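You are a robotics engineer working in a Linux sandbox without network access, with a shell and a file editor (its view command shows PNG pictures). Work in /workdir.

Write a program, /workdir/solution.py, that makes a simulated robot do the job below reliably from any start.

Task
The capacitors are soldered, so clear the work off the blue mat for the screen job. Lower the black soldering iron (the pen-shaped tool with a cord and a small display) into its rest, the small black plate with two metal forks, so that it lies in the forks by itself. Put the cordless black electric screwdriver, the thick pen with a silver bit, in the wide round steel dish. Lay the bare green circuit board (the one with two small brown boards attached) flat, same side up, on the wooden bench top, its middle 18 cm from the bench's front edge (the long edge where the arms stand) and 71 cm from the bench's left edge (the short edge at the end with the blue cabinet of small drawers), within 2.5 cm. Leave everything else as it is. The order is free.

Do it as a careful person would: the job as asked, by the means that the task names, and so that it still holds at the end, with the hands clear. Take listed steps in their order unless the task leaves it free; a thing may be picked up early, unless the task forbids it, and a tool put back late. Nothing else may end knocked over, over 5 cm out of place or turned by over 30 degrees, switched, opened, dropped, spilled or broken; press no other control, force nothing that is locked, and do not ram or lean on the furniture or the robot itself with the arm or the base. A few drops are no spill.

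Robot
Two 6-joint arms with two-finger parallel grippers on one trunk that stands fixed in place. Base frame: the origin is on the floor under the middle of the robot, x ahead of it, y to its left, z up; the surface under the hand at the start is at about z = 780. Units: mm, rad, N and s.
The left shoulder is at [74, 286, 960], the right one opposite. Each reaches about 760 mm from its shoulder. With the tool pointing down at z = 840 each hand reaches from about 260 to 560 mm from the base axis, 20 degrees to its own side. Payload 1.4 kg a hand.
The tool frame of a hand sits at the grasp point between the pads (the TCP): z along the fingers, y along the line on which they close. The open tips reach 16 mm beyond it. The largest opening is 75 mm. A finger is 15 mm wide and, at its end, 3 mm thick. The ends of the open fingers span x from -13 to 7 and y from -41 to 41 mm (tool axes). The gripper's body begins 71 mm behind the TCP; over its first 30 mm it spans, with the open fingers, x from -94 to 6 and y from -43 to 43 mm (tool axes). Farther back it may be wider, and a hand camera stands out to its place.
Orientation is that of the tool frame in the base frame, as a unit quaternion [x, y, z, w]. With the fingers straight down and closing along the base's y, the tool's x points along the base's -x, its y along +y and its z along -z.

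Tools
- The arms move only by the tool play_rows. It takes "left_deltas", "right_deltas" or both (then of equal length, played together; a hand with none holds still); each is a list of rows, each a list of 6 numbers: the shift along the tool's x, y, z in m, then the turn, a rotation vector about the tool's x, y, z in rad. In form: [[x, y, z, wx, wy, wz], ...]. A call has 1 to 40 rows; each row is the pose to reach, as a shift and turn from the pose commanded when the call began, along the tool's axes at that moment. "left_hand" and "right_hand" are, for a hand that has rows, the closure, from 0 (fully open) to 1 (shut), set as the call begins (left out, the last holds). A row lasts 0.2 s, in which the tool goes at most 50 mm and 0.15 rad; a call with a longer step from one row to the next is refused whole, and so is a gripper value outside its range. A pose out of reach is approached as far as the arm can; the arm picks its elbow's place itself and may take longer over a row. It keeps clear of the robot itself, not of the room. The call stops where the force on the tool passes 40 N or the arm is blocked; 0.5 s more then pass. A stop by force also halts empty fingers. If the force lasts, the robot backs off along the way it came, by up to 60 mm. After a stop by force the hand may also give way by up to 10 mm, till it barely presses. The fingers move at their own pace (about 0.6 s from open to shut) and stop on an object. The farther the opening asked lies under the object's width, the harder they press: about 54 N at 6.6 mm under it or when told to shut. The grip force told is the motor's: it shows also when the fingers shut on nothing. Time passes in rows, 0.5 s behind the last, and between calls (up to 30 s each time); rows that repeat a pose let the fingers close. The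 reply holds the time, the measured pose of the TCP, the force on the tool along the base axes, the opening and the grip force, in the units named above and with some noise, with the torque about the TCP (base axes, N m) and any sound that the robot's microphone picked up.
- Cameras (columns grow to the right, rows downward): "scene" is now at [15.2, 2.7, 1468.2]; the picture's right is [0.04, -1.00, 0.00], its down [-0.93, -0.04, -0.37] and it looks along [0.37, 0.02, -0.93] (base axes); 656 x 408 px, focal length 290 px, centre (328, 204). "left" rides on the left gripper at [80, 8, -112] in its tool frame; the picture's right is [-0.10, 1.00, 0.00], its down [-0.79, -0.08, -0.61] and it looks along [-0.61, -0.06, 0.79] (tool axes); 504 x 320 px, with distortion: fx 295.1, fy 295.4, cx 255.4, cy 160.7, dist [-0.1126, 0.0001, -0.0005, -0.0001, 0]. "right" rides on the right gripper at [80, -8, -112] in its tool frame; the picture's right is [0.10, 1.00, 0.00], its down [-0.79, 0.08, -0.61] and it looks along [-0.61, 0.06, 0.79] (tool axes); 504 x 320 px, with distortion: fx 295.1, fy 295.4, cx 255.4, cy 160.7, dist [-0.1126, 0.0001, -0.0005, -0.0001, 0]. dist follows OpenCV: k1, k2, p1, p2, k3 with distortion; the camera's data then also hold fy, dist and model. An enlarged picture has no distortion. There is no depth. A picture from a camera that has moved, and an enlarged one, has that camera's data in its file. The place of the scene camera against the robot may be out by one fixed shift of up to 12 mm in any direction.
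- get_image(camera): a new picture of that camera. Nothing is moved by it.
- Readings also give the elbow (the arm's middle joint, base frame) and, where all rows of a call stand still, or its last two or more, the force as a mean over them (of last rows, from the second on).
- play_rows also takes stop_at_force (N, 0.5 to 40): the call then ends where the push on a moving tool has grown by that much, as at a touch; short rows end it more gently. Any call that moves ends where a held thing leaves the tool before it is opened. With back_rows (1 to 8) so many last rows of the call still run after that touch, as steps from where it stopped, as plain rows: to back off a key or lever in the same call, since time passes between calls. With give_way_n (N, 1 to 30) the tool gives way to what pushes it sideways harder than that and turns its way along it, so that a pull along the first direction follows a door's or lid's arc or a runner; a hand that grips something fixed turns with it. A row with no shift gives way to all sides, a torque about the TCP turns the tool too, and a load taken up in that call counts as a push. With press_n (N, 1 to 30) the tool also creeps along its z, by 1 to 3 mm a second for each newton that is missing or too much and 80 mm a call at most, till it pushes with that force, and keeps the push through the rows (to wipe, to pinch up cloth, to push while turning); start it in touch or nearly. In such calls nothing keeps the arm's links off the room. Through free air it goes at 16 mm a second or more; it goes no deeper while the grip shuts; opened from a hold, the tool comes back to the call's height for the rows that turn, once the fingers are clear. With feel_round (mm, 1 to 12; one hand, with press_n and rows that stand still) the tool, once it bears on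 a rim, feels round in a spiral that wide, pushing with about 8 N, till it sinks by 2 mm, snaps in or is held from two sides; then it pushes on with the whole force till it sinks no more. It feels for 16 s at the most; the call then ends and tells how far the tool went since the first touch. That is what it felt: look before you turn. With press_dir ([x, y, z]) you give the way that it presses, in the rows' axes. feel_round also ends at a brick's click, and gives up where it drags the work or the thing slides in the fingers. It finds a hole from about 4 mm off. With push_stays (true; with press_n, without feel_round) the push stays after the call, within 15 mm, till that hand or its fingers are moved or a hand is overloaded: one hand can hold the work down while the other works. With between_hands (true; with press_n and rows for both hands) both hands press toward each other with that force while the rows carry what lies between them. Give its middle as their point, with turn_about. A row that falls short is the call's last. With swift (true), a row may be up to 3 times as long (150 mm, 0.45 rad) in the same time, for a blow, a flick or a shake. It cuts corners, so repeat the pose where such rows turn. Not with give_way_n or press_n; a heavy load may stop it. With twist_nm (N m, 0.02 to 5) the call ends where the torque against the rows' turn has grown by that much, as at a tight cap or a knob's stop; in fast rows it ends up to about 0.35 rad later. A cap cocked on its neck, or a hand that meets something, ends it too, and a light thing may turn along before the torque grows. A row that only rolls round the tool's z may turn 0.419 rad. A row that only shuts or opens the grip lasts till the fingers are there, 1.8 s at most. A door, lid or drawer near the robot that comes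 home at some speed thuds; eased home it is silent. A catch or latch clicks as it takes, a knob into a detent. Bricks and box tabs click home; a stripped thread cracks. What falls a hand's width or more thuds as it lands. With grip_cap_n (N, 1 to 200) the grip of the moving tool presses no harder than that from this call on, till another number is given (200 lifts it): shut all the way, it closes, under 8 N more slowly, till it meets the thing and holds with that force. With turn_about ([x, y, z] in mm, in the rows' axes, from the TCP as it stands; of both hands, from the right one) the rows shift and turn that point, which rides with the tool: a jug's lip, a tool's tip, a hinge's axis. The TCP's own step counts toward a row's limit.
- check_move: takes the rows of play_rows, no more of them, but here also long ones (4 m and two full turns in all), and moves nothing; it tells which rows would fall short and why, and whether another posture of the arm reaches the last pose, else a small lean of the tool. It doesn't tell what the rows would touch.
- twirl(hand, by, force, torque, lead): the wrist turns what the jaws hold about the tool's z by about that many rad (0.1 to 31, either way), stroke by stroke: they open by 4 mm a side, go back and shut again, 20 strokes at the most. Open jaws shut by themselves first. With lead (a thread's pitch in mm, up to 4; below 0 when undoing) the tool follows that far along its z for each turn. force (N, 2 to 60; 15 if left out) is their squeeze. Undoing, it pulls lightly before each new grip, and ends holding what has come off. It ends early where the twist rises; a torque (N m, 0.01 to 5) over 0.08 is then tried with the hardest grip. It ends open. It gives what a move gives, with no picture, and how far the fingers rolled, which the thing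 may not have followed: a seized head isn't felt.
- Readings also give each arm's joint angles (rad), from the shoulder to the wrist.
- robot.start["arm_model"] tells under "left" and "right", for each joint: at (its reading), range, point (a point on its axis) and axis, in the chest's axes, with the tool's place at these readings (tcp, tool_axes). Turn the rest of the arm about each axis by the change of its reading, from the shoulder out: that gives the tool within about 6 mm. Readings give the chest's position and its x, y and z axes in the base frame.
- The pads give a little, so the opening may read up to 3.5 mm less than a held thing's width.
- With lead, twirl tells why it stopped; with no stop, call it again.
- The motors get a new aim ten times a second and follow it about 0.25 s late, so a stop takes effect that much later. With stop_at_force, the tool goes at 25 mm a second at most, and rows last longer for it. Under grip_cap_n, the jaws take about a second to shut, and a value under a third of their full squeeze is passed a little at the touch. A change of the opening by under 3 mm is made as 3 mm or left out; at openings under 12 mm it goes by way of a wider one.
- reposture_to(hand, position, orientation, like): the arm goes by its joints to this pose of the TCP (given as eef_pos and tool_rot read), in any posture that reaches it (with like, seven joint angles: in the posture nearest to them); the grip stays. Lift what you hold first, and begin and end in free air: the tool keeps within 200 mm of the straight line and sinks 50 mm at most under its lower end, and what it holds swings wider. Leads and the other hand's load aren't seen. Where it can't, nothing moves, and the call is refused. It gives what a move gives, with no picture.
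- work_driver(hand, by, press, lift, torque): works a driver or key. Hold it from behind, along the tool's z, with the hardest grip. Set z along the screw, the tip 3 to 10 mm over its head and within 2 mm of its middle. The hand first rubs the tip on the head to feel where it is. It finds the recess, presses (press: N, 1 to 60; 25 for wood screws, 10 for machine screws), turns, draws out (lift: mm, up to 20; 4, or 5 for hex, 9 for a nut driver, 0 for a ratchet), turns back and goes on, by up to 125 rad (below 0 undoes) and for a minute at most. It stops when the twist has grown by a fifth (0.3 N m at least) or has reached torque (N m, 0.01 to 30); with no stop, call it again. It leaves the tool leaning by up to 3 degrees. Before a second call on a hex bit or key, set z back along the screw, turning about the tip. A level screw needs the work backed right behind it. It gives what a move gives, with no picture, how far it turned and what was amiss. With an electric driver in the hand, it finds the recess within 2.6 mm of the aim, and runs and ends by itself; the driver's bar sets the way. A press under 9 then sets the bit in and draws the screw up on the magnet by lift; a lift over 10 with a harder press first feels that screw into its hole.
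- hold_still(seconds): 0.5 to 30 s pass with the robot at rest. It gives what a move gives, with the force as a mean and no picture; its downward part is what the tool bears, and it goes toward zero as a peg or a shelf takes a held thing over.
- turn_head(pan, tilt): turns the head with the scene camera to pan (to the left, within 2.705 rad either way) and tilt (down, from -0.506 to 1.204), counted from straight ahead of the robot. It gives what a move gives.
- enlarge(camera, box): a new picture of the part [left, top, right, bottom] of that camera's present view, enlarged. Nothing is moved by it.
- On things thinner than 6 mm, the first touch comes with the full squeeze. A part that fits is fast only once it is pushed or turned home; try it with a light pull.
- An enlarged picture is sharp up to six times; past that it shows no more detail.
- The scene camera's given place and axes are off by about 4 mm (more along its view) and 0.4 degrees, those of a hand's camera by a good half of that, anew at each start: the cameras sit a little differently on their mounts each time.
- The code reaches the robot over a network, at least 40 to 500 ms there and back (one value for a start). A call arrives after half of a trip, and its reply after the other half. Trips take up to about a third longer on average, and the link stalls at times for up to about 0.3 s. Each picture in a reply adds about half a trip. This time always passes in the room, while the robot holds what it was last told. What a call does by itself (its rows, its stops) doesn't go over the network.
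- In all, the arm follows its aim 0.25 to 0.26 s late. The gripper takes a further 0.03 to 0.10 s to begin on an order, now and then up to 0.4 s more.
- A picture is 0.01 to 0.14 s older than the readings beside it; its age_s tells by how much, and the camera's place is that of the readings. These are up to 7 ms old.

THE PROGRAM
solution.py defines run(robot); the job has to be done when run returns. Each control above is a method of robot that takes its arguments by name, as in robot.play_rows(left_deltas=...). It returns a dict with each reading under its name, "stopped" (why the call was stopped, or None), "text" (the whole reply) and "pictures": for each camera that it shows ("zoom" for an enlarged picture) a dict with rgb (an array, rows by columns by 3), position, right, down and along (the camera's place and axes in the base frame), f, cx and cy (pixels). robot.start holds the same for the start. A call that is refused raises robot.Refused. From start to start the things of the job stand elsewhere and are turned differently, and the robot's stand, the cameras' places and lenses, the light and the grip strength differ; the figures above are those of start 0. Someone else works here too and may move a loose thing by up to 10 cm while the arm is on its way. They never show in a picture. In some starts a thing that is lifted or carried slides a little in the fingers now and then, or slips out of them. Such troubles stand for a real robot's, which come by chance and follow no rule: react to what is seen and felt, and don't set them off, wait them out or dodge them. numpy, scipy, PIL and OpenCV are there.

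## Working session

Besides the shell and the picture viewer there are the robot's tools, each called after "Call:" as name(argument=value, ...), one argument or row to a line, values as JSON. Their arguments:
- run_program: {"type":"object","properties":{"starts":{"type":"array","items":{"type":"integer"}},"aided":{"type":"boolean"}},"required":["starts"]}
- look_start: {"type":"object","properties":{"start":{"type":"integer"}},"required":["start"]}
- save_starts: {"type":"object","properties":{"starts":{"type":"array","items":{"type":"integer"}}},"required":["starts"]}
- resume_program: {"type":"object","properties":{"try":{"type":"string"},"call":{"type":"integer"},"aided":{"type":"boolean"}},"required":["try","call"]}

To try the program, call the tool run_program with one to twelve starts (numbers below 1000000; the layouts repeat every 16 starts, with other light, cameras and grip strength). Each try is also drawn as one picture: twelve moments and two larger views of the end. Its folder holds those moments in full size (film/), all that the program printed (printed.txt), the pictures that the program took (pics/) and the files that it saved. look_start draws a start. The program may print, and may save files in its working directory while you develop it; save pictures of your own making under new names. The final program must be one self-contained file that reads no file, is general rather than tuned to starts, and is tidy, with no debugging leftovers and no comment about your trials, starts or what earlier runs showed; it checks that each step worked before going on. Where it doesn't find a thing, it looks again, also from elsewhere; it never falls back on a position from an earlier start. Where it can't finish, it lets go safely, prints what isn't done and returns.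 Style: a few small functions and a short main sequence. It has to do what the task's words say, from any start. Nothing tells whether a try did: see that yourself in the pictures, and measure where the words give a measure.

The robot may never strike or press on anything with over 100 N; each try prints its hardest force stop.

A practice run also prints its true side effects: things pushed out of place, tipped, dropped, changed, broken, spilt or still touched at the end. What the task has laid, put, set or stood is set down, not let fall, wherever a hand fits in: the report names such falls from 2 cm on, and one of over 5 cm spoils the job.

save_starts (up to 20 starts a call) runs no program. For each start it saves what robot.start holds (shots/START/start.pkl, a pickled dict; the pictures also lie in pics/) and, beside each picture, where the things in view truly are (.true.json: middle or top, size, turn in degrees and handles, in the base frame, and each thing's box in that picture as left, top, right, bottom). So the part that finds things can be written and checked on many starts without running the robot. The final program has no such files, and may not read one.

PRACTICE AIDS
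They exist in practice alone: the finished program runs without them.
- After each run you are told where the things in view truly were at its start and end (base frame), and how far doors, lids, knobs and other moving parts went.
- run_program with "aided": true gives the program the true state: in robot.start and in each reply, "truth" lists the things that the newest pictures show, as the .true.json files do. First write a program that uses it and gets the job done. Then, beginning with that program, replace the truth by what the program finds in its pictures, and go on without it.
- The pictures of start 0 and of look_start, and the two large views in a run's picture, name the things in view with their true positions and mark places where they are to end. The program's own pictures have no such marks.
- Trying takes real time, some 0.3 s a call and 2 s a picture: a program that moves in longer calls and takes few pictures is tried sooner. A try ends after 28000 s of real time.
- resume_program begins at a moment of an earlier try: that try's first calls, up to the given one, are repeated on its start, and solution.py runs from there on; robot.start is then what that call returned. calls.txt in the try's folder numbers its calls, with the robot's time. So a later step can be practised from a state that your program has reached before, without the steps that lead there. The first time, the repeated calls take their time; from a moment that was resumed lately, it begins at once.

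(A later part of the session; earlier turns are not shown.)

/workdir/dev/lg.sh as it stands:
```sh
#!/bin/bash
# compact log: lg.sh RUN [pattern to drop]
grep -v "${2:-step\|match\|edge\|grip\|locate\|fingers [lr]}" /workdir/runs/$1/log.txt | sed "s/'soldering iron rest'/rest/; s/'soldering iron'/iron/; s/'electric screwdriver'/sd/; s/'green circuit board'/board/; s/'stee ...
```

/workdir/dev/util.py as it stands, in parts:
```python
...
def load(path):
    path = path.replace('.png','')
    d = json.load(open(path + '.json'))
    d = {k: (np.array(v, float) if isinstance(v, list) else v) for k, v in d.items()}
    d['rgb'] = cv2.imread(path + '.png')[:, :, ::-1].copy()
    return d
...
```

View /workdir/v/a.png

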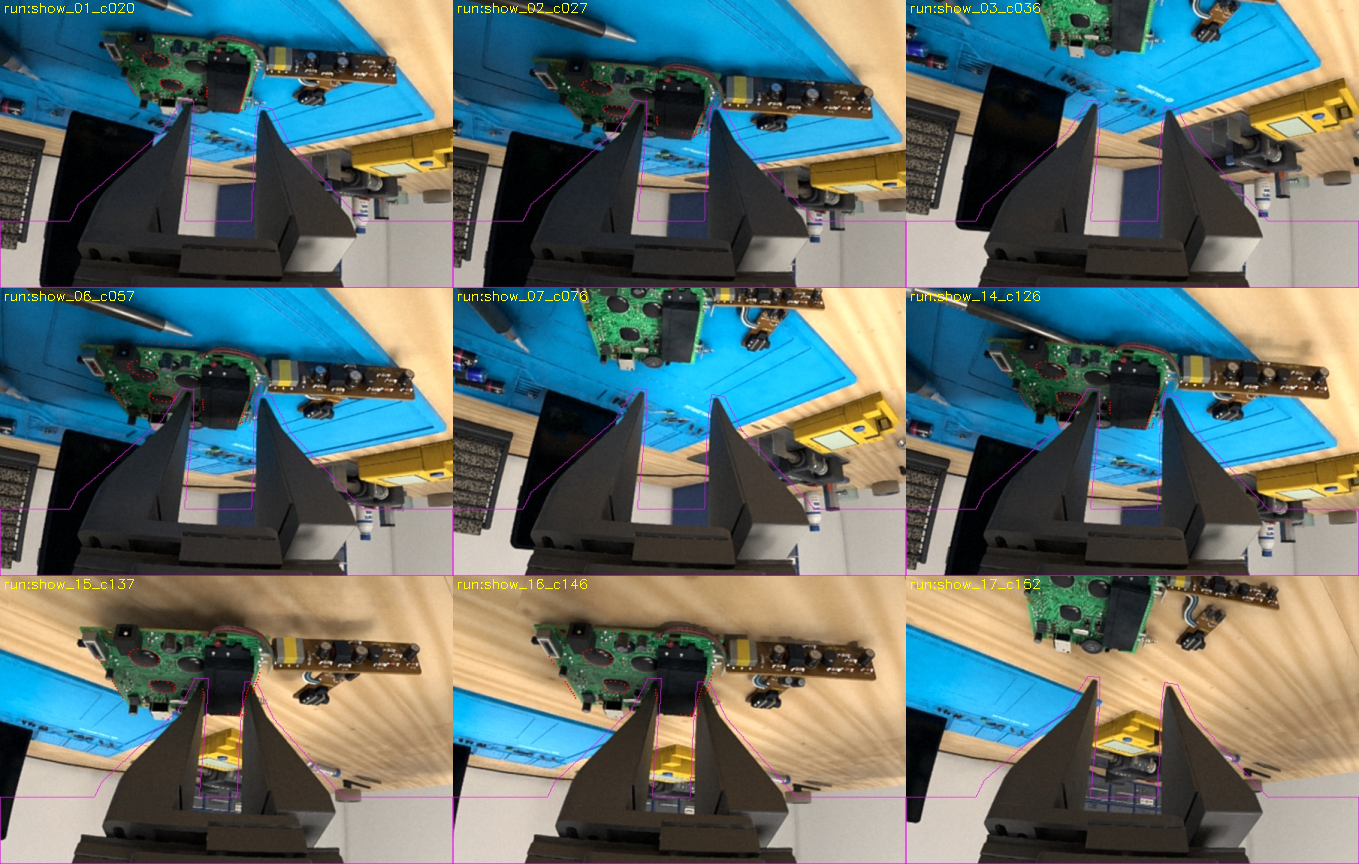

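```bash
cd /workdir && cat > dev/raw.py <<'EOF'
import sys
for l in open(f'/workdir/runs/{sys.argv[1]}/raw.txt'):
    n,side,d,p,q,j,F,gap,gf,st,t=eval(l)[:11]
    if any(int(a)<=n<=int(b) for a,b in zip(sys.argv[2::2],sys.argv[3::2])): print(n,side[0],[round(v*1000,1) for v in d[:3]],p,j[:2]+j[3:],F,gap,gf,t)
EOF
python3 dev/raw.py 010_start6 26 31 58 76 97 100 127 134 146 151; grep "!!" runs/010_start6/log.txt | cut -c1-400 | head -4; grep -h -o '"name": "[^"]*phone[^}]*' shots/*/pics/*.true.json runs/005_start*/truth.json | sort | uniq | cut -c1-220 | grep -v head | head -5; dev/lg.sh 010_start10
```

```text
26 r [5.2, -2.7, 4.2] [590.3, 62.7, 827.3] [0.588, 1.126, 0.857, 0.387, 1.541, 0.044] [-3.1, -1.9, 1.3] 37.0 0.1 46.0
28 r [-1.4, 0.1, -1.3] [590.4, 62.2, 827.4] [0.588, 1.126, 0.859, 0.387, 1.541, 0.044] [-5.3, -3.5, 0.7] 37.0 0.2 47.2
29 r [0.0, 0.0, 0.0] [591.9, 62.8, 827.7] [0.586, 1.127, 0.855, 0.384, 1.538, 0.042] [-7.5, -5.2, -0.5] 21.9 29.4 49.9
30 r [-23.4, 1.7, -21.7] [586.9, 60.9, 839.0] [0.59, 1.115, 0.819, 0.459, 1.538, 0.042] [-7.3, -4.4, -1.1] 0.0 21.9 52.3
31 r [0.0, -0.0, -0.0] [586.8, 61.1, 839.1] [0.59, 1.115, 0.819, 0.459, 1.538, 0.042] [-4.3, -2.7, -0.5] 0.0 21.9 53.4
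58 r [-1.3, 1.2, 0.2] [594.3, 59.5, 828.0] [0.578, 1.222, 0.637, 0.569, 1.527, 0.047] [5.5, 2.6, 0.6] 37.0 0.0 98.9
59 r [0.0, 0.0, 0.0] [594.2, 59.5, 827.6] [0.578, 1.222, 0.639, 0.567, 1.529, 0.047] [-1.8, -0.7, 1.1] 21.9 29.5 101.7
60 r [-21.3, 2.1, -20.9] [591.4, 57.0, 841.7] [0.578, 1.225, 0.564, 0.66, 1.529, 0.047] [-1.8, -0.8, -1.7] 21.9 29.6 103.4
61 r [-4.9, 1.0, -1.0] [594.4, 59.2, 840.9] [0.578, 1.23, 0.565, 0.637, 1.525, 0.047] [10.4, 7.2, -1.2] 21.9 29.6 104.6
62 r [-21.9, 2.2, -17.5] [591.9, 57.8, 853.5] [0.579, 1.22, 0.536, 0.686, 1.531, 0.049] [13.2, 8.6, -0.7] 21.9 29.5 106.2
63 r [-8.4, 0.9, -11.5] [579.0, 49.9, 848.4] [0.578, 1.206, 0.553, 0.747, 1.529, 0.049] [9.8, 6.4, -0.3] 21.9 30.1 107.8
64 r [4.4, -0.4, 5.2] [580.4, 51.0, 842.6] [0.579, 1.206, 0.576, 0.716, 1.529, 0.049] [10.1, 6.6, -1.1] 21.9 29.5 109.1
65 r [0.1, -0.1, 1.1] [581.3, 51.1, 842.1] [0.578, 1.199, 0.595, 0.698, 1.529, 0.049] [12.0, 7.7, -0.5] 21.9 29.8 110.1
66 r [12.8, -0.8, 9.7] [579.5, 49.7, 839.8] [0.578, 1.19, 0.62, 0.688, 1.527, 0.049] [-7.0, -5.2, -1.2] 21.9 29.9 111.6
67 r [2.2, 0.2, 3.8] [580.4, 50.3, 837.5] [0.578, 1.196, 0.621, 0.681, 1.527, 0.051] [3.4, 2.9, 0.5] 21.9 29.7 112.9
68 r [6.4, -0.2, 5.9] [579.3, 51.0, 828.1] [0.579, 1.206, 0.634, 0.663, 1.529, 0.051] [-10.8, -8.1, -0.3] 21.9 29.8 114.2
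69 r [6.4, -2.0, 6.0] [579.7, 50.7, 829.2] [0.579, 1.204, 0.634, 0.663, 1.529, 0.051] [-14.5, -9.2, -0.5] 21.9 29.1 115.6
70 r [3.2, -0.6, 3.9] [580.1, 50.6, 827.5] [0.578, 1.21, 0.63, 0.663, 1.529, 0.051] [7.2, 4.9, 4.2] 21.9 29.7 116.8
71 r [-2.2, 0.2, -2.1] [579.6, 50.2, 827.5] [0.578, 1.204, 0.642, 0.656, 1.529, 0.051] [-8.4, -5.2, 0.3] 21.9 29.5 118.1
72 r [0.0, 0.0, 0.0] [580.6, 51.1, 827.1] [0.578, 1.21, 0.632, 0.656, 1.527, 0.051] [-8.6, -5.3, 0.2] 37.0 0.1 119.5
73 r [-8.3, 1.0, -14.8] [577.7, 49.0, 831.1] [0.578, 1.176, 0.679, 0.644, 1.529, 0.052] [5.5, 3.3, -0.3] 37.0 0.1 120.9
74 r [-2.0, 0.5, -18.6] [567.9, 42.1, 845.3] [0.578, 1.089, 0.791, 0.627, 1.529, 0.051] [7.6, 5.1, 0.0] 37.0 0.1 122.4
75 r [-21.4, 2.9, -31.3] [566.3, 42.2, 890.1] [0.579, 1.075, 0.642, 0.787, 1.529, 0.054] [-11.3, -8.4, -2.7] 37.0 0.0 124.2
97 r [0.0, -0.1, -0.0] [576.1, 50.6, 826.8] [0.59, 1.143, 0.77, 0.567, 1.553, 0.04] [-7.5, -4.6, -0.1] 37.0 0.2 161.1
98 r [0.0, 0.0, 0.0] [578.9, 51.8, 827.1] [0.588, 1.159, 0.74, 0.578, 1.553, 0.04] [7.1, 5.0, 2.5] 21.9 29.5 163.9
99 r [-19.8, 1.7, -22.7] [575.3, 49.7, 847.2] [0.588, 1.141, 0.689, 0.66, 1.552, 0.042] [5.5, 3.1, 1.2] 0.0 24.0 165.9
100 r [0.0, -0.0, -0.0] [575.1, 49.9, 847.2] [0.588, 1.141, 0.689, 0.66, 1.552, 0.042] [4.8, 3.5, 0.7] 0.0 24.2 166.9
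127 r [-0.0, -1.2, 0.0] [576.6, 48.9, 827.2] [0.588, 1.141, 0.771, 0.569, 1.557, 0.03] [-10.8, -7.5, 0.0] 37.0 0.1 210.6
128 r [0.0, 0.0, 0.0] [577.8, 49.8, 827.1] [0.588, 1.155, 0.745, 0.583, 1.555, 0.03] [2.9, 2.1, 2.1] 21.9 29.4 213.3
129 r [-19.3, 1.0, -21.8] [573.6, 46.2, 836.9] [0.586, 1.143, 0.719, 0.642, 1.555, 0.03] [4.5, 2.9, -1.3] 21.9 30.0 214.9
130 r [-10.0, 1.8, -3.3] [579.5, 51.6, 854.6] [0.59, 1.134, 0.686, 0.646, 1.557, 0.028] [0.9, 0.3, -0.2] 21.9 29.5 216.3
131 r [12.5, -1.9, 9.1] [577.6, 49.4, 844.1] [0.588, 1.141, 0.705, 0.637, 1.555, 0.028] [-9.5, -6.5, 0.4] 21.9 29.8 217.8
132 r [-17.4, 0.7, -18.0] [580.1, 48.9, 863.4] [0.585, 1.127, 0.661, 0.677, 1.553, 0.028] [-14.1, -8.3, -3.0] 21.9 29.6 219.4
133 r [11.7, 2.8, 9.5] [576.7, 50.4, 854.7] [0.588, 1.145, 0.653, 0.688, 1.55, 0.033] [-10.9, -8.5, -1.6] 21.9 29.2 220.9
134 r [85.1, 206.3, -56.8] [380.5, 172.1, 847.9] [1.0, 0.859, 1.215, 0.445, 1.756, 0.379] [5.4, 7.5, -0.3] 21.9 29.3 224.1
147 r [0.8, 2.1, -0.2] [378.6, 175.1, 825.9] [0.998, 0.867, 1.306, 0.312, 1.731, 0.382] [-0.2, 0.8, 4.7] 21.9 29.5 239.1
148 r [0.0, 0.0, 0.0] [378.1, 174.2, 824.0] [0.998, 0.869, 1.306, 0.314, 1.731, 0.38] [-0.5, 0.5, 4.9] 37.0 0.0 240.6
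149 r [-5.9, 4.2, -14.2] [376.3, 174.3, 825.4] [1.0, 0.86, 1.319, 0.305, 1.731, 0.382] [3.1, 5.6, 0.9] 37.0 0.1 242.0
150 r [-1.7, 0.1, -23.0] [361.5, 155.7, 829.2] [1.005, 0.805, 1.379, 0.365, 1.733, 0.389] [3.3, 4.0, -0.9] 37.0 0.1 243.7
151 r [-40.3, 9.3, -43.7] [364.0, 159.5, 883.0] [1.009, 0.731, 1.299, 0.487, 1.742, 0.391] [1.0, -0.5, -2.6] 37.0 0.1 245.7
 30 !! TEXT right joints allow a turn about the tool's z of: [1.92, -2.094] | stopped in row 5 (right hand): the held thing left the tool; the commanded pose is now the measured one
 62 !! TEXT right joints allow a turn about the tool's z of: [1.92, -2.094] | stops so far: 1, the hardest at 40 N | stopped in row 5 (right hand): the force on the tool passed its limit at 40 N (the readings are from after the stop); the commanded pose is now the measured one
 63 !! TEXT right joints allow a turn about the tool's z of: [1.92, -2.094] | stops so far: 2, the hardest at 40 N | stopped in row 4 (right hand): the force on the tool passed its limit at 40 N (the readings are from after the stop); the commanded pose is now the measured one
 99 !! TEXT right joints allow a turn about the tool's z of: [1.92, -2.094] | stops so far: 2, the hardest at 40 N | stopped in row 5 (right hand): the held thing left the tool; the commanded pose is now the measured one
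 2 TRUTH {iron: ([519, -50, 797], -89, 10), sd: ([552, -74, 790], -135, 0), dish: ([263, -50, 801], -173, 0), board: ([560, 87, 789], -55, 0), rest: ([410, -170, 802], -9
 10 mat [623.4 48.6 795.3] [ 0.4 -0. ] 0.85
 10 find circuit board [555.4 81.9 787. ] -55.35 0.95
 13 spot [357.1 182.2] [ 176.5 -400. 177.3 398. ] [446. 893.3 758. 890.6]
 13 choose left 0 19 0 [357.1 182.2 785. ] -55.35
 16 sight [555.4 81.5 787. ] -55.34 -0.00 0.86
 16 choose left 0 16 0 [357.1 182.2 785. ] -55.34
 20 near [555.8 79.8 787. ] -54.90 0.95
 25 TRUTH {board: ([560, 87, 789], -56, 0)}
 31 TRUTH {board: ([362, 188, 822], -55, 1)}
 31 in hand [-0. 1.5 -1. -0.4 0. 0. ] 0.98
 37 put down: height -0.10
 38 TRUTH {board: ([362, 189, 787], -55, 0)}
 44 TRUTH {board: ([360, 193, 787], -54, 0)}
 51 find circuit board [355.3 187.7 787. ] -54.91 0.95
 51 DONE ['circuit board']
 51 find soldering iron [521.1 -55.5 789. ] -83.91 0.90
 51 choose right 180 22 0 [ 406.4 -149. 812. ] -90.17
 54 sight [514.7 -55. 797.9] -89.20 7.46 0.86
 54 choose right 180 10 -8 [ 406.4 -149. 812. ] -90.17
 58 near [514.9 -55.2 797.9] -89.07 0.74
 77 TRUTH {iron: ([521, -45, 796], -90, 10)}
 78 TROUBLE it is out of reach
 84 find circuit board [355.3 187.7 787. ] -54.98 0.93
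 84 DONE ['circuit board']
 84 find soldering iron [522.8 -50.2 789. ] -85.74 0.90
 84 choose right 180 10 -8 [ 406.4 -149. 812. ] -90.16
 87 sight [516.7 -49.9 797.3] -90.95 7.43 0.73
 87 choose right 180 13 -8 [ 406.4 -149. 812. ] -90.16
 91 near [516.6 -50.1 797.3] -90.81 0.77
118 TRUTH {iron: ([518, -45, 796], -91, 10)}
119 TROUBLE it is out of reach
125 find circuit board [355.3 187.7 787. ] -54.96 0.96
125 DONE ['circuit board']
125 find soldering iron [519. -50.9 789. ] -86.88 0.82
125 choose right 180 25 0 [ 406.4 -149. 812. ] -90.16
128 sight [513. -50.6 797.3] -91.69 6.72 0.92
128 choose right 180 25 0 [ 406.4 -149. 812. ] -90.16
132 near [512.5 -50.7 797.3] -91.85 0.95
143 !! TEXT right joints allow a turn about the tool's z of: [1.571, -0.873] | stopped in row 5 (right hand): the held thing left the tool
149 TRUTH {iron: ([513, -32, 795], -89, 9)}
150 TROUBLE the move was stopped (stopped in row 5 (right hand): the held thing left the tool)
156 find circuit board [355.3 187.7 787. ] -54.93 0.95
156 DONE ['circuit board']
156 find soldering iron [513. -37.6 789. ] -84.92 0.90
156 choose right 180 25 0 [ 406.4 -149. 812. ] -90.14
159 sight [507.9 -37.4 796.2] -89.39 6.49 0.83
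159 choose right 180 28 0 [ 406.4 -149. 812. ] -90.14
163 near [507.4 -37.5 796.2] -89.25 0.98
177 TRUTH {iron: ([413, -144, 848], -89, 1)}
177 holder [-1.2 -1.1 0. 0. 0. -0.3] 0.57
177 in hand [-0. 0. 0.2 0. -0.8 -0. ] 0.71
186 put down: height -0.44
187 TRUTH {iron: ([412, -142, 812], -90, 0)}
200 find circuit board [355.3 187.7 787. ] -54.97 0.96
200 find iron's rest [ 406.4 -174.9 780. ] 89.73 0.71
200 iron placed? [ 61.9 -3.6 -32. -10.1 -2.6 -32. ] 0.62
200 DONE ['circuit board', iron]
200 find screwdriver [548.1 -79.4 789.5] -134.84 1.00
200 choose right 180 16 0 [280.7 -33.3 821.2] -134.84
203 sight [548.7 -79.4 788.7] -134.79 -0.09 0.67
203 choose right 180 16 0 [280.6 -33.3 821.2] -134.79
207 near [548.8 -79.4 788.7] -135.09 0.65
217 TRUTH {nip: ([582, -106, 786], -89, 2)}
225 TRUTH {sd: ([284, -31, 845], -135, 1)}
225 holder [ 0.1 0.1 0. -0. -0. 5.1] 0.94
225 in hand [-0.2 -0. 0.5 0. -0.3 -0. ] 0.63
233 put down: height 2.17
234 TRUTH {sd: ([285, -26, 821], -135, 13)}
240 TRUTH {sd: ([287, -24, 822], -134, 13)}
247 find circuit board [355.3 187.7 787. ] -54.96 0.96
247 find iron's rest [ 406.4 -174.9 780. ] 89.75 0.71
247 iron placed? [ 61.3 -3.7 -32. -10.7 -2.8 -32. ] 0.63
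247 screwdriver placed? [284.9 -29.1 819.6] -134.74 -12.08 0.74
247 DONE ['circuit board', iron, 'screwdriver']
247 real time 792.11 cpu 63.63
```

```bash
cd /workdir && python3 - <<'EOF'
import pickle
s,d=pickle.load(open('runs/009_start1/data.pkl','rb'))
r=d[43][2]; print(r['stopped'], [l for l in r['text'].split('\n') if not l.startswith(('left_','right_','chest','head'))], [k for k in r])
EOF
for r in 010_start0 010_start8 010_start10 010_start6; do python3 dev/fric2.py runs/$r 2>/dev/null| head -2; done; python3 dev/raw.py 010_start10 139 144;  dev/lg.sh 010_start10 "match\|edge" | awk '($1>=133&&$1<=144)'; dev/lg.sh 010_start0 | grep "holder\|placed\|put down\|near\|sight\|in hand"; dev/lg.sh 010_start8 | grep "holder\|placed\|put down\|near\|sight\|in hand"
```

```text
None ['time_s: 45.6', 'right hand out of reach, approached as far as the arm can: row 2 (row 2: joint 4 at its end (1 is at the shoulder); short by 7.0 mm and 0.0 rad)', "right joints allow a turn about the tool's z of: [0.0, -0.873]"] ['stopped', 'text', 'time_s', 'left_eef_pos', 'left_tool_rot', 'left_wrist_force', 'left_torque', 'left_finger_gap', 'left_grip_force', 'left_joint angles', 'left_elbow', 'right_eef_pos', 'right_tool_rot', 'right_wrist_force', 'right_torque', 'right_finger_gap', 'right_grip_force', 'right_joint angles', 'right_elbow', 'right hand out of reach, approached as far as the arm can', "right joints allow a turn about the tool's z of", 'chest position', 'chest axes', 'head pan, tilt']
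0 0 ['2.0+-1.6/-2.2+-2.3', '13.7+-5.6/-7.9+-14.2', '2.7+-8.5/-5.4+-11.1', '2.2+-7.4/-6.0+-15.4', '2.3+-4.8/-2.8+-3.7', '1.9+-3.8/-2.2+-3.2']
0 1 ['nan+-nan/-2.2+-0.0', 'nan+-nan/7.5+-0.0', '-8.2+-0.0/nan+-nan', 'nan+-nan/-4.8+-0.0', '-7.0+-0.0/nan+-nan', 'nan+-nan/-6.2+-0.0']
0 0 ['4.4+-4.7/-85.4+-359.9', '10.4+-7.5/17.5+-95.0', '0.8+-10.6/-24.4+-119.4', '23.8+-158.9/-6.4+-13.7', '5.0+-4.2/-1.3+-11.9', '3.2+-5.4/-75.5+-261.5']
0 1 ['5.3+-3.7/-3.1+-3.4', '10.4+-5.2/-7.3+-10.3', '-4.6+-8.5/-2.5+-13.0', '-1.0+-10.2/-5.2+-13.2', '2.9+-6.4/-2.3+-3.1', '5.7+-4.3/-6.0+-3.1']
0 0 ['2.1+-2.8/-4.2+-5.6', '2.1+-13.8/-12.6+-17.4', '-1.6+-10.6/-3.0+-13.2', '-4.0+-11.9/-5.8+-12.9', '1.4+-6.5/-5.7+-7.1', '-0.1+-6.2/-4.1+-4.3']
0 1 ['4.8+-3.3/-3.4+-2.7', '11.2+-3.3/-7.1+-8.6', '0.6+-5.7/-4.0+-4.2', '2.2+-6.5/-2.9+-4.9', '2.9+-5.1/-2.0+-4.8', '4.4+-4.4/-4.0+-3.3']
0 0 ['5.4+-7.1/-11.6+-34.0', '-19.6+-31.0/-35.9+-30.2', '-13.0+-73.6/-30.9+-60.2', '-46.1+-42.2/-54.6+-41.2', '-13.3+-32.5/-21.5+-39.3', '12.4+-21.9/6.6+-21.9']
0 1 ['-1.1+-1.5/-4.4+-2.3', '8.8+-4.3/-7.4+-14.7', '-0.9+-11.7/-11.9+-4.7', '1.9+-4.2/-8.7+-17.3', '6.6+-1.6/-2.0+-4.2', '-3.8+-2.6/-8.0+-3.2']
139 r [4.8, 5.0, 6.6] [517.7, -62.4, 798.8] [0.459, 1.112, 0.831, 1.084, 1.279, -1.112] [1.2, 0.2, 0.7] 27.9 0.0 226.0
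140 r [0.0, 0.0, 0.0] [517.4, -62.1, 798.6] [0.459, 1.114, 0.826, 1.087, 1.278, -1.11] [-6.0, -3.5, 0.9] 13.9 35.1 228.8
141 r [-10.8, -1.3, -26.6] [513.9, -63.2, 807.4] [0.461, 1.119, 0.782, 1.148, 1.278, -1.108] [0.6, -0.2, -3.0] 13.9 34.4 230.4
142 r [-4.8, -4.4, -8.4] [517.6, -61.2, 818.3] [0.461, 1.101, 0.773, 1.15, 1.278, -1.11] [3.7, 1.6, -1.5] 13.9 34.6 231.8
143 r [-7.7, 2.9, -30.9] [515.0, -61.2, 853.3] [0.428, 0.974, 0.888, 1.108, 1.169, -1.129] [-4.4, -1.9, -1.4] 0.0 45.3 233.8
144 r [0.0, 0.0, 0.0] [515.0, -61.2, 853.4] [0.428, 0.974, 0.888, 1.108, 1.169, -1.129] [-3.4, -1.0, -0.1] 0.0 45.5 234.8
133 step [511.5 -76.8 829.1] miss [-2.3 0.4 -3.7 -0.3 0.2 -0.2] gap 27.90 
134 step [509.9 -74.7 820.7] miss [-1.6 -0.5 -1.5 -0.4 0.3 -0.2] gap 27.90 
135 step [510.8 -72.6 815.2] miss [-0.7 -0.5 -0.3 -0.2 -0. 0.2] gap 27.90 
136 step [511.5 -70.8 810.5] miss [ 0.4 1.5 1.7 0.2 -0.4 0.1] gap 27.90 
137 step [511.9 -69.9 808.2] miss [-0.2 0.7 -1.5 0.1 -0.1 0.2] gap 27.90 
139 step [513.3 -68.9 806.5] miss [-3.7 -0.3 -5.7 -0.3 0.5 -0.1] gap 27.90 
140 grip 0 -> 13.90
141 step [509.3 -68.9 818.6] miss [-3.6 -1.1 -9.3 -0.5 1.1 0. ] gap 13.90 
142 step [509.3 -68.9 818.6] miss [ 0.1 0.8 1.7 0.1 -0.1 0.1] gap 13.90 
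143 !! TEXT right joints allow a turn about the tool's z of: [1.571, -0.873] | stopped in row 5 (right hand): the held thing left the tool
143 step [509.2 -70.1 854.5] miss [-2.1 1.9 1.2 -0. -0.4 0.3] gap 0.00 stopped in row 5 (right hand): the held thing left the tool
144 step [507.1 -68.2 855.8] miss [-0. -0. 0.1 0. -0. -0. ] gap 0.00 
 16 sight [562. 32.7 787. ] -55.06 -0.00 0.84
 20 near [560.8 30.6 787. ] -54.89 0.93
 36 in hand [-0. -1.6 -2.2 0.4 0. 0. ] 0.91
 46 put down: height -0.15
 63 sight [ 522.6 -104.6 796.9] -88.28 6.82 0.86
 67 near [ 522.1 -104.7 796.9] -88.98 0.84
 79 holder [-1.2 -1.3 0. -0. 0. -0.4] 0.62
 79 in hand [ 0. -0. 0.1 -0. 0.3 0. ] 0.50
 87 put down: height -3.46
101 iron placed? [ 1.6 1.8 -32. 73.5 5. -32. ] 0.63
104 sight [ 557.4 -128.2 787.3] -134.93 0.33 0.55
108 near [ 557.2 -127.9 787.3] -134.82 0.65
125 holder [-0.3 -0.5 0. 0. -0. -3. ] 0.95
125 in hand [ 0.2 0. -1.1 -0. -0.4 0. ] 0.93
133 put down: height -0.50
147 iron placed? [ 1.2 2. -32. 73.2 4.9 -32. ] 0.57
147 screwdriver placed? [367.8 -34.6 817. ] -134.11 -14.03 0.76
 16 sight [556.2 140.9 787. ] -55.19 -0.00 0.93
 20 near [556.6 139.8 787. ] -55.02 0.96
 37 in hand [-0. -0.9 -1.1 0.2 0. -0. ] 0.98
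 45 put down: height -0.87
 62 sight [515.8 3.7 798.6] -89.10 7.82 0.80
 66 near [515.1 3.6 798.6] -89.51 0.90
 80 holder [-0.8 1.9 0. -0. 0. -0.2] 0.55
 80 in hand [-0.3 -0. 2.4 0. -0.6 -0. ] 0.27
 90 put down: height -6.74
104 iron placed? [ -4.4 1.8 -32. 67.6 4.8 -32. ] 0.58
107 sight [550.3 -20.2 788.9] -134.78 0.76 0.60
111 near [550.5 -20.3 788.9] -134.85 0.55
125 holder [ 1.3 -0.4 0. 0. -0. -4.6] 0.66
125 in hand [-0.2 0. 0.3 0. -0.3 -0. ] 0.93
132 put down: height 2.64
146 iron placed? [ -4.6 1.6 -32. 67.4 4.9 -32. ] 0.58
146 screwdriver placed? [269.4 -57.2 816.7] -135.93 -11.56 0.78
```

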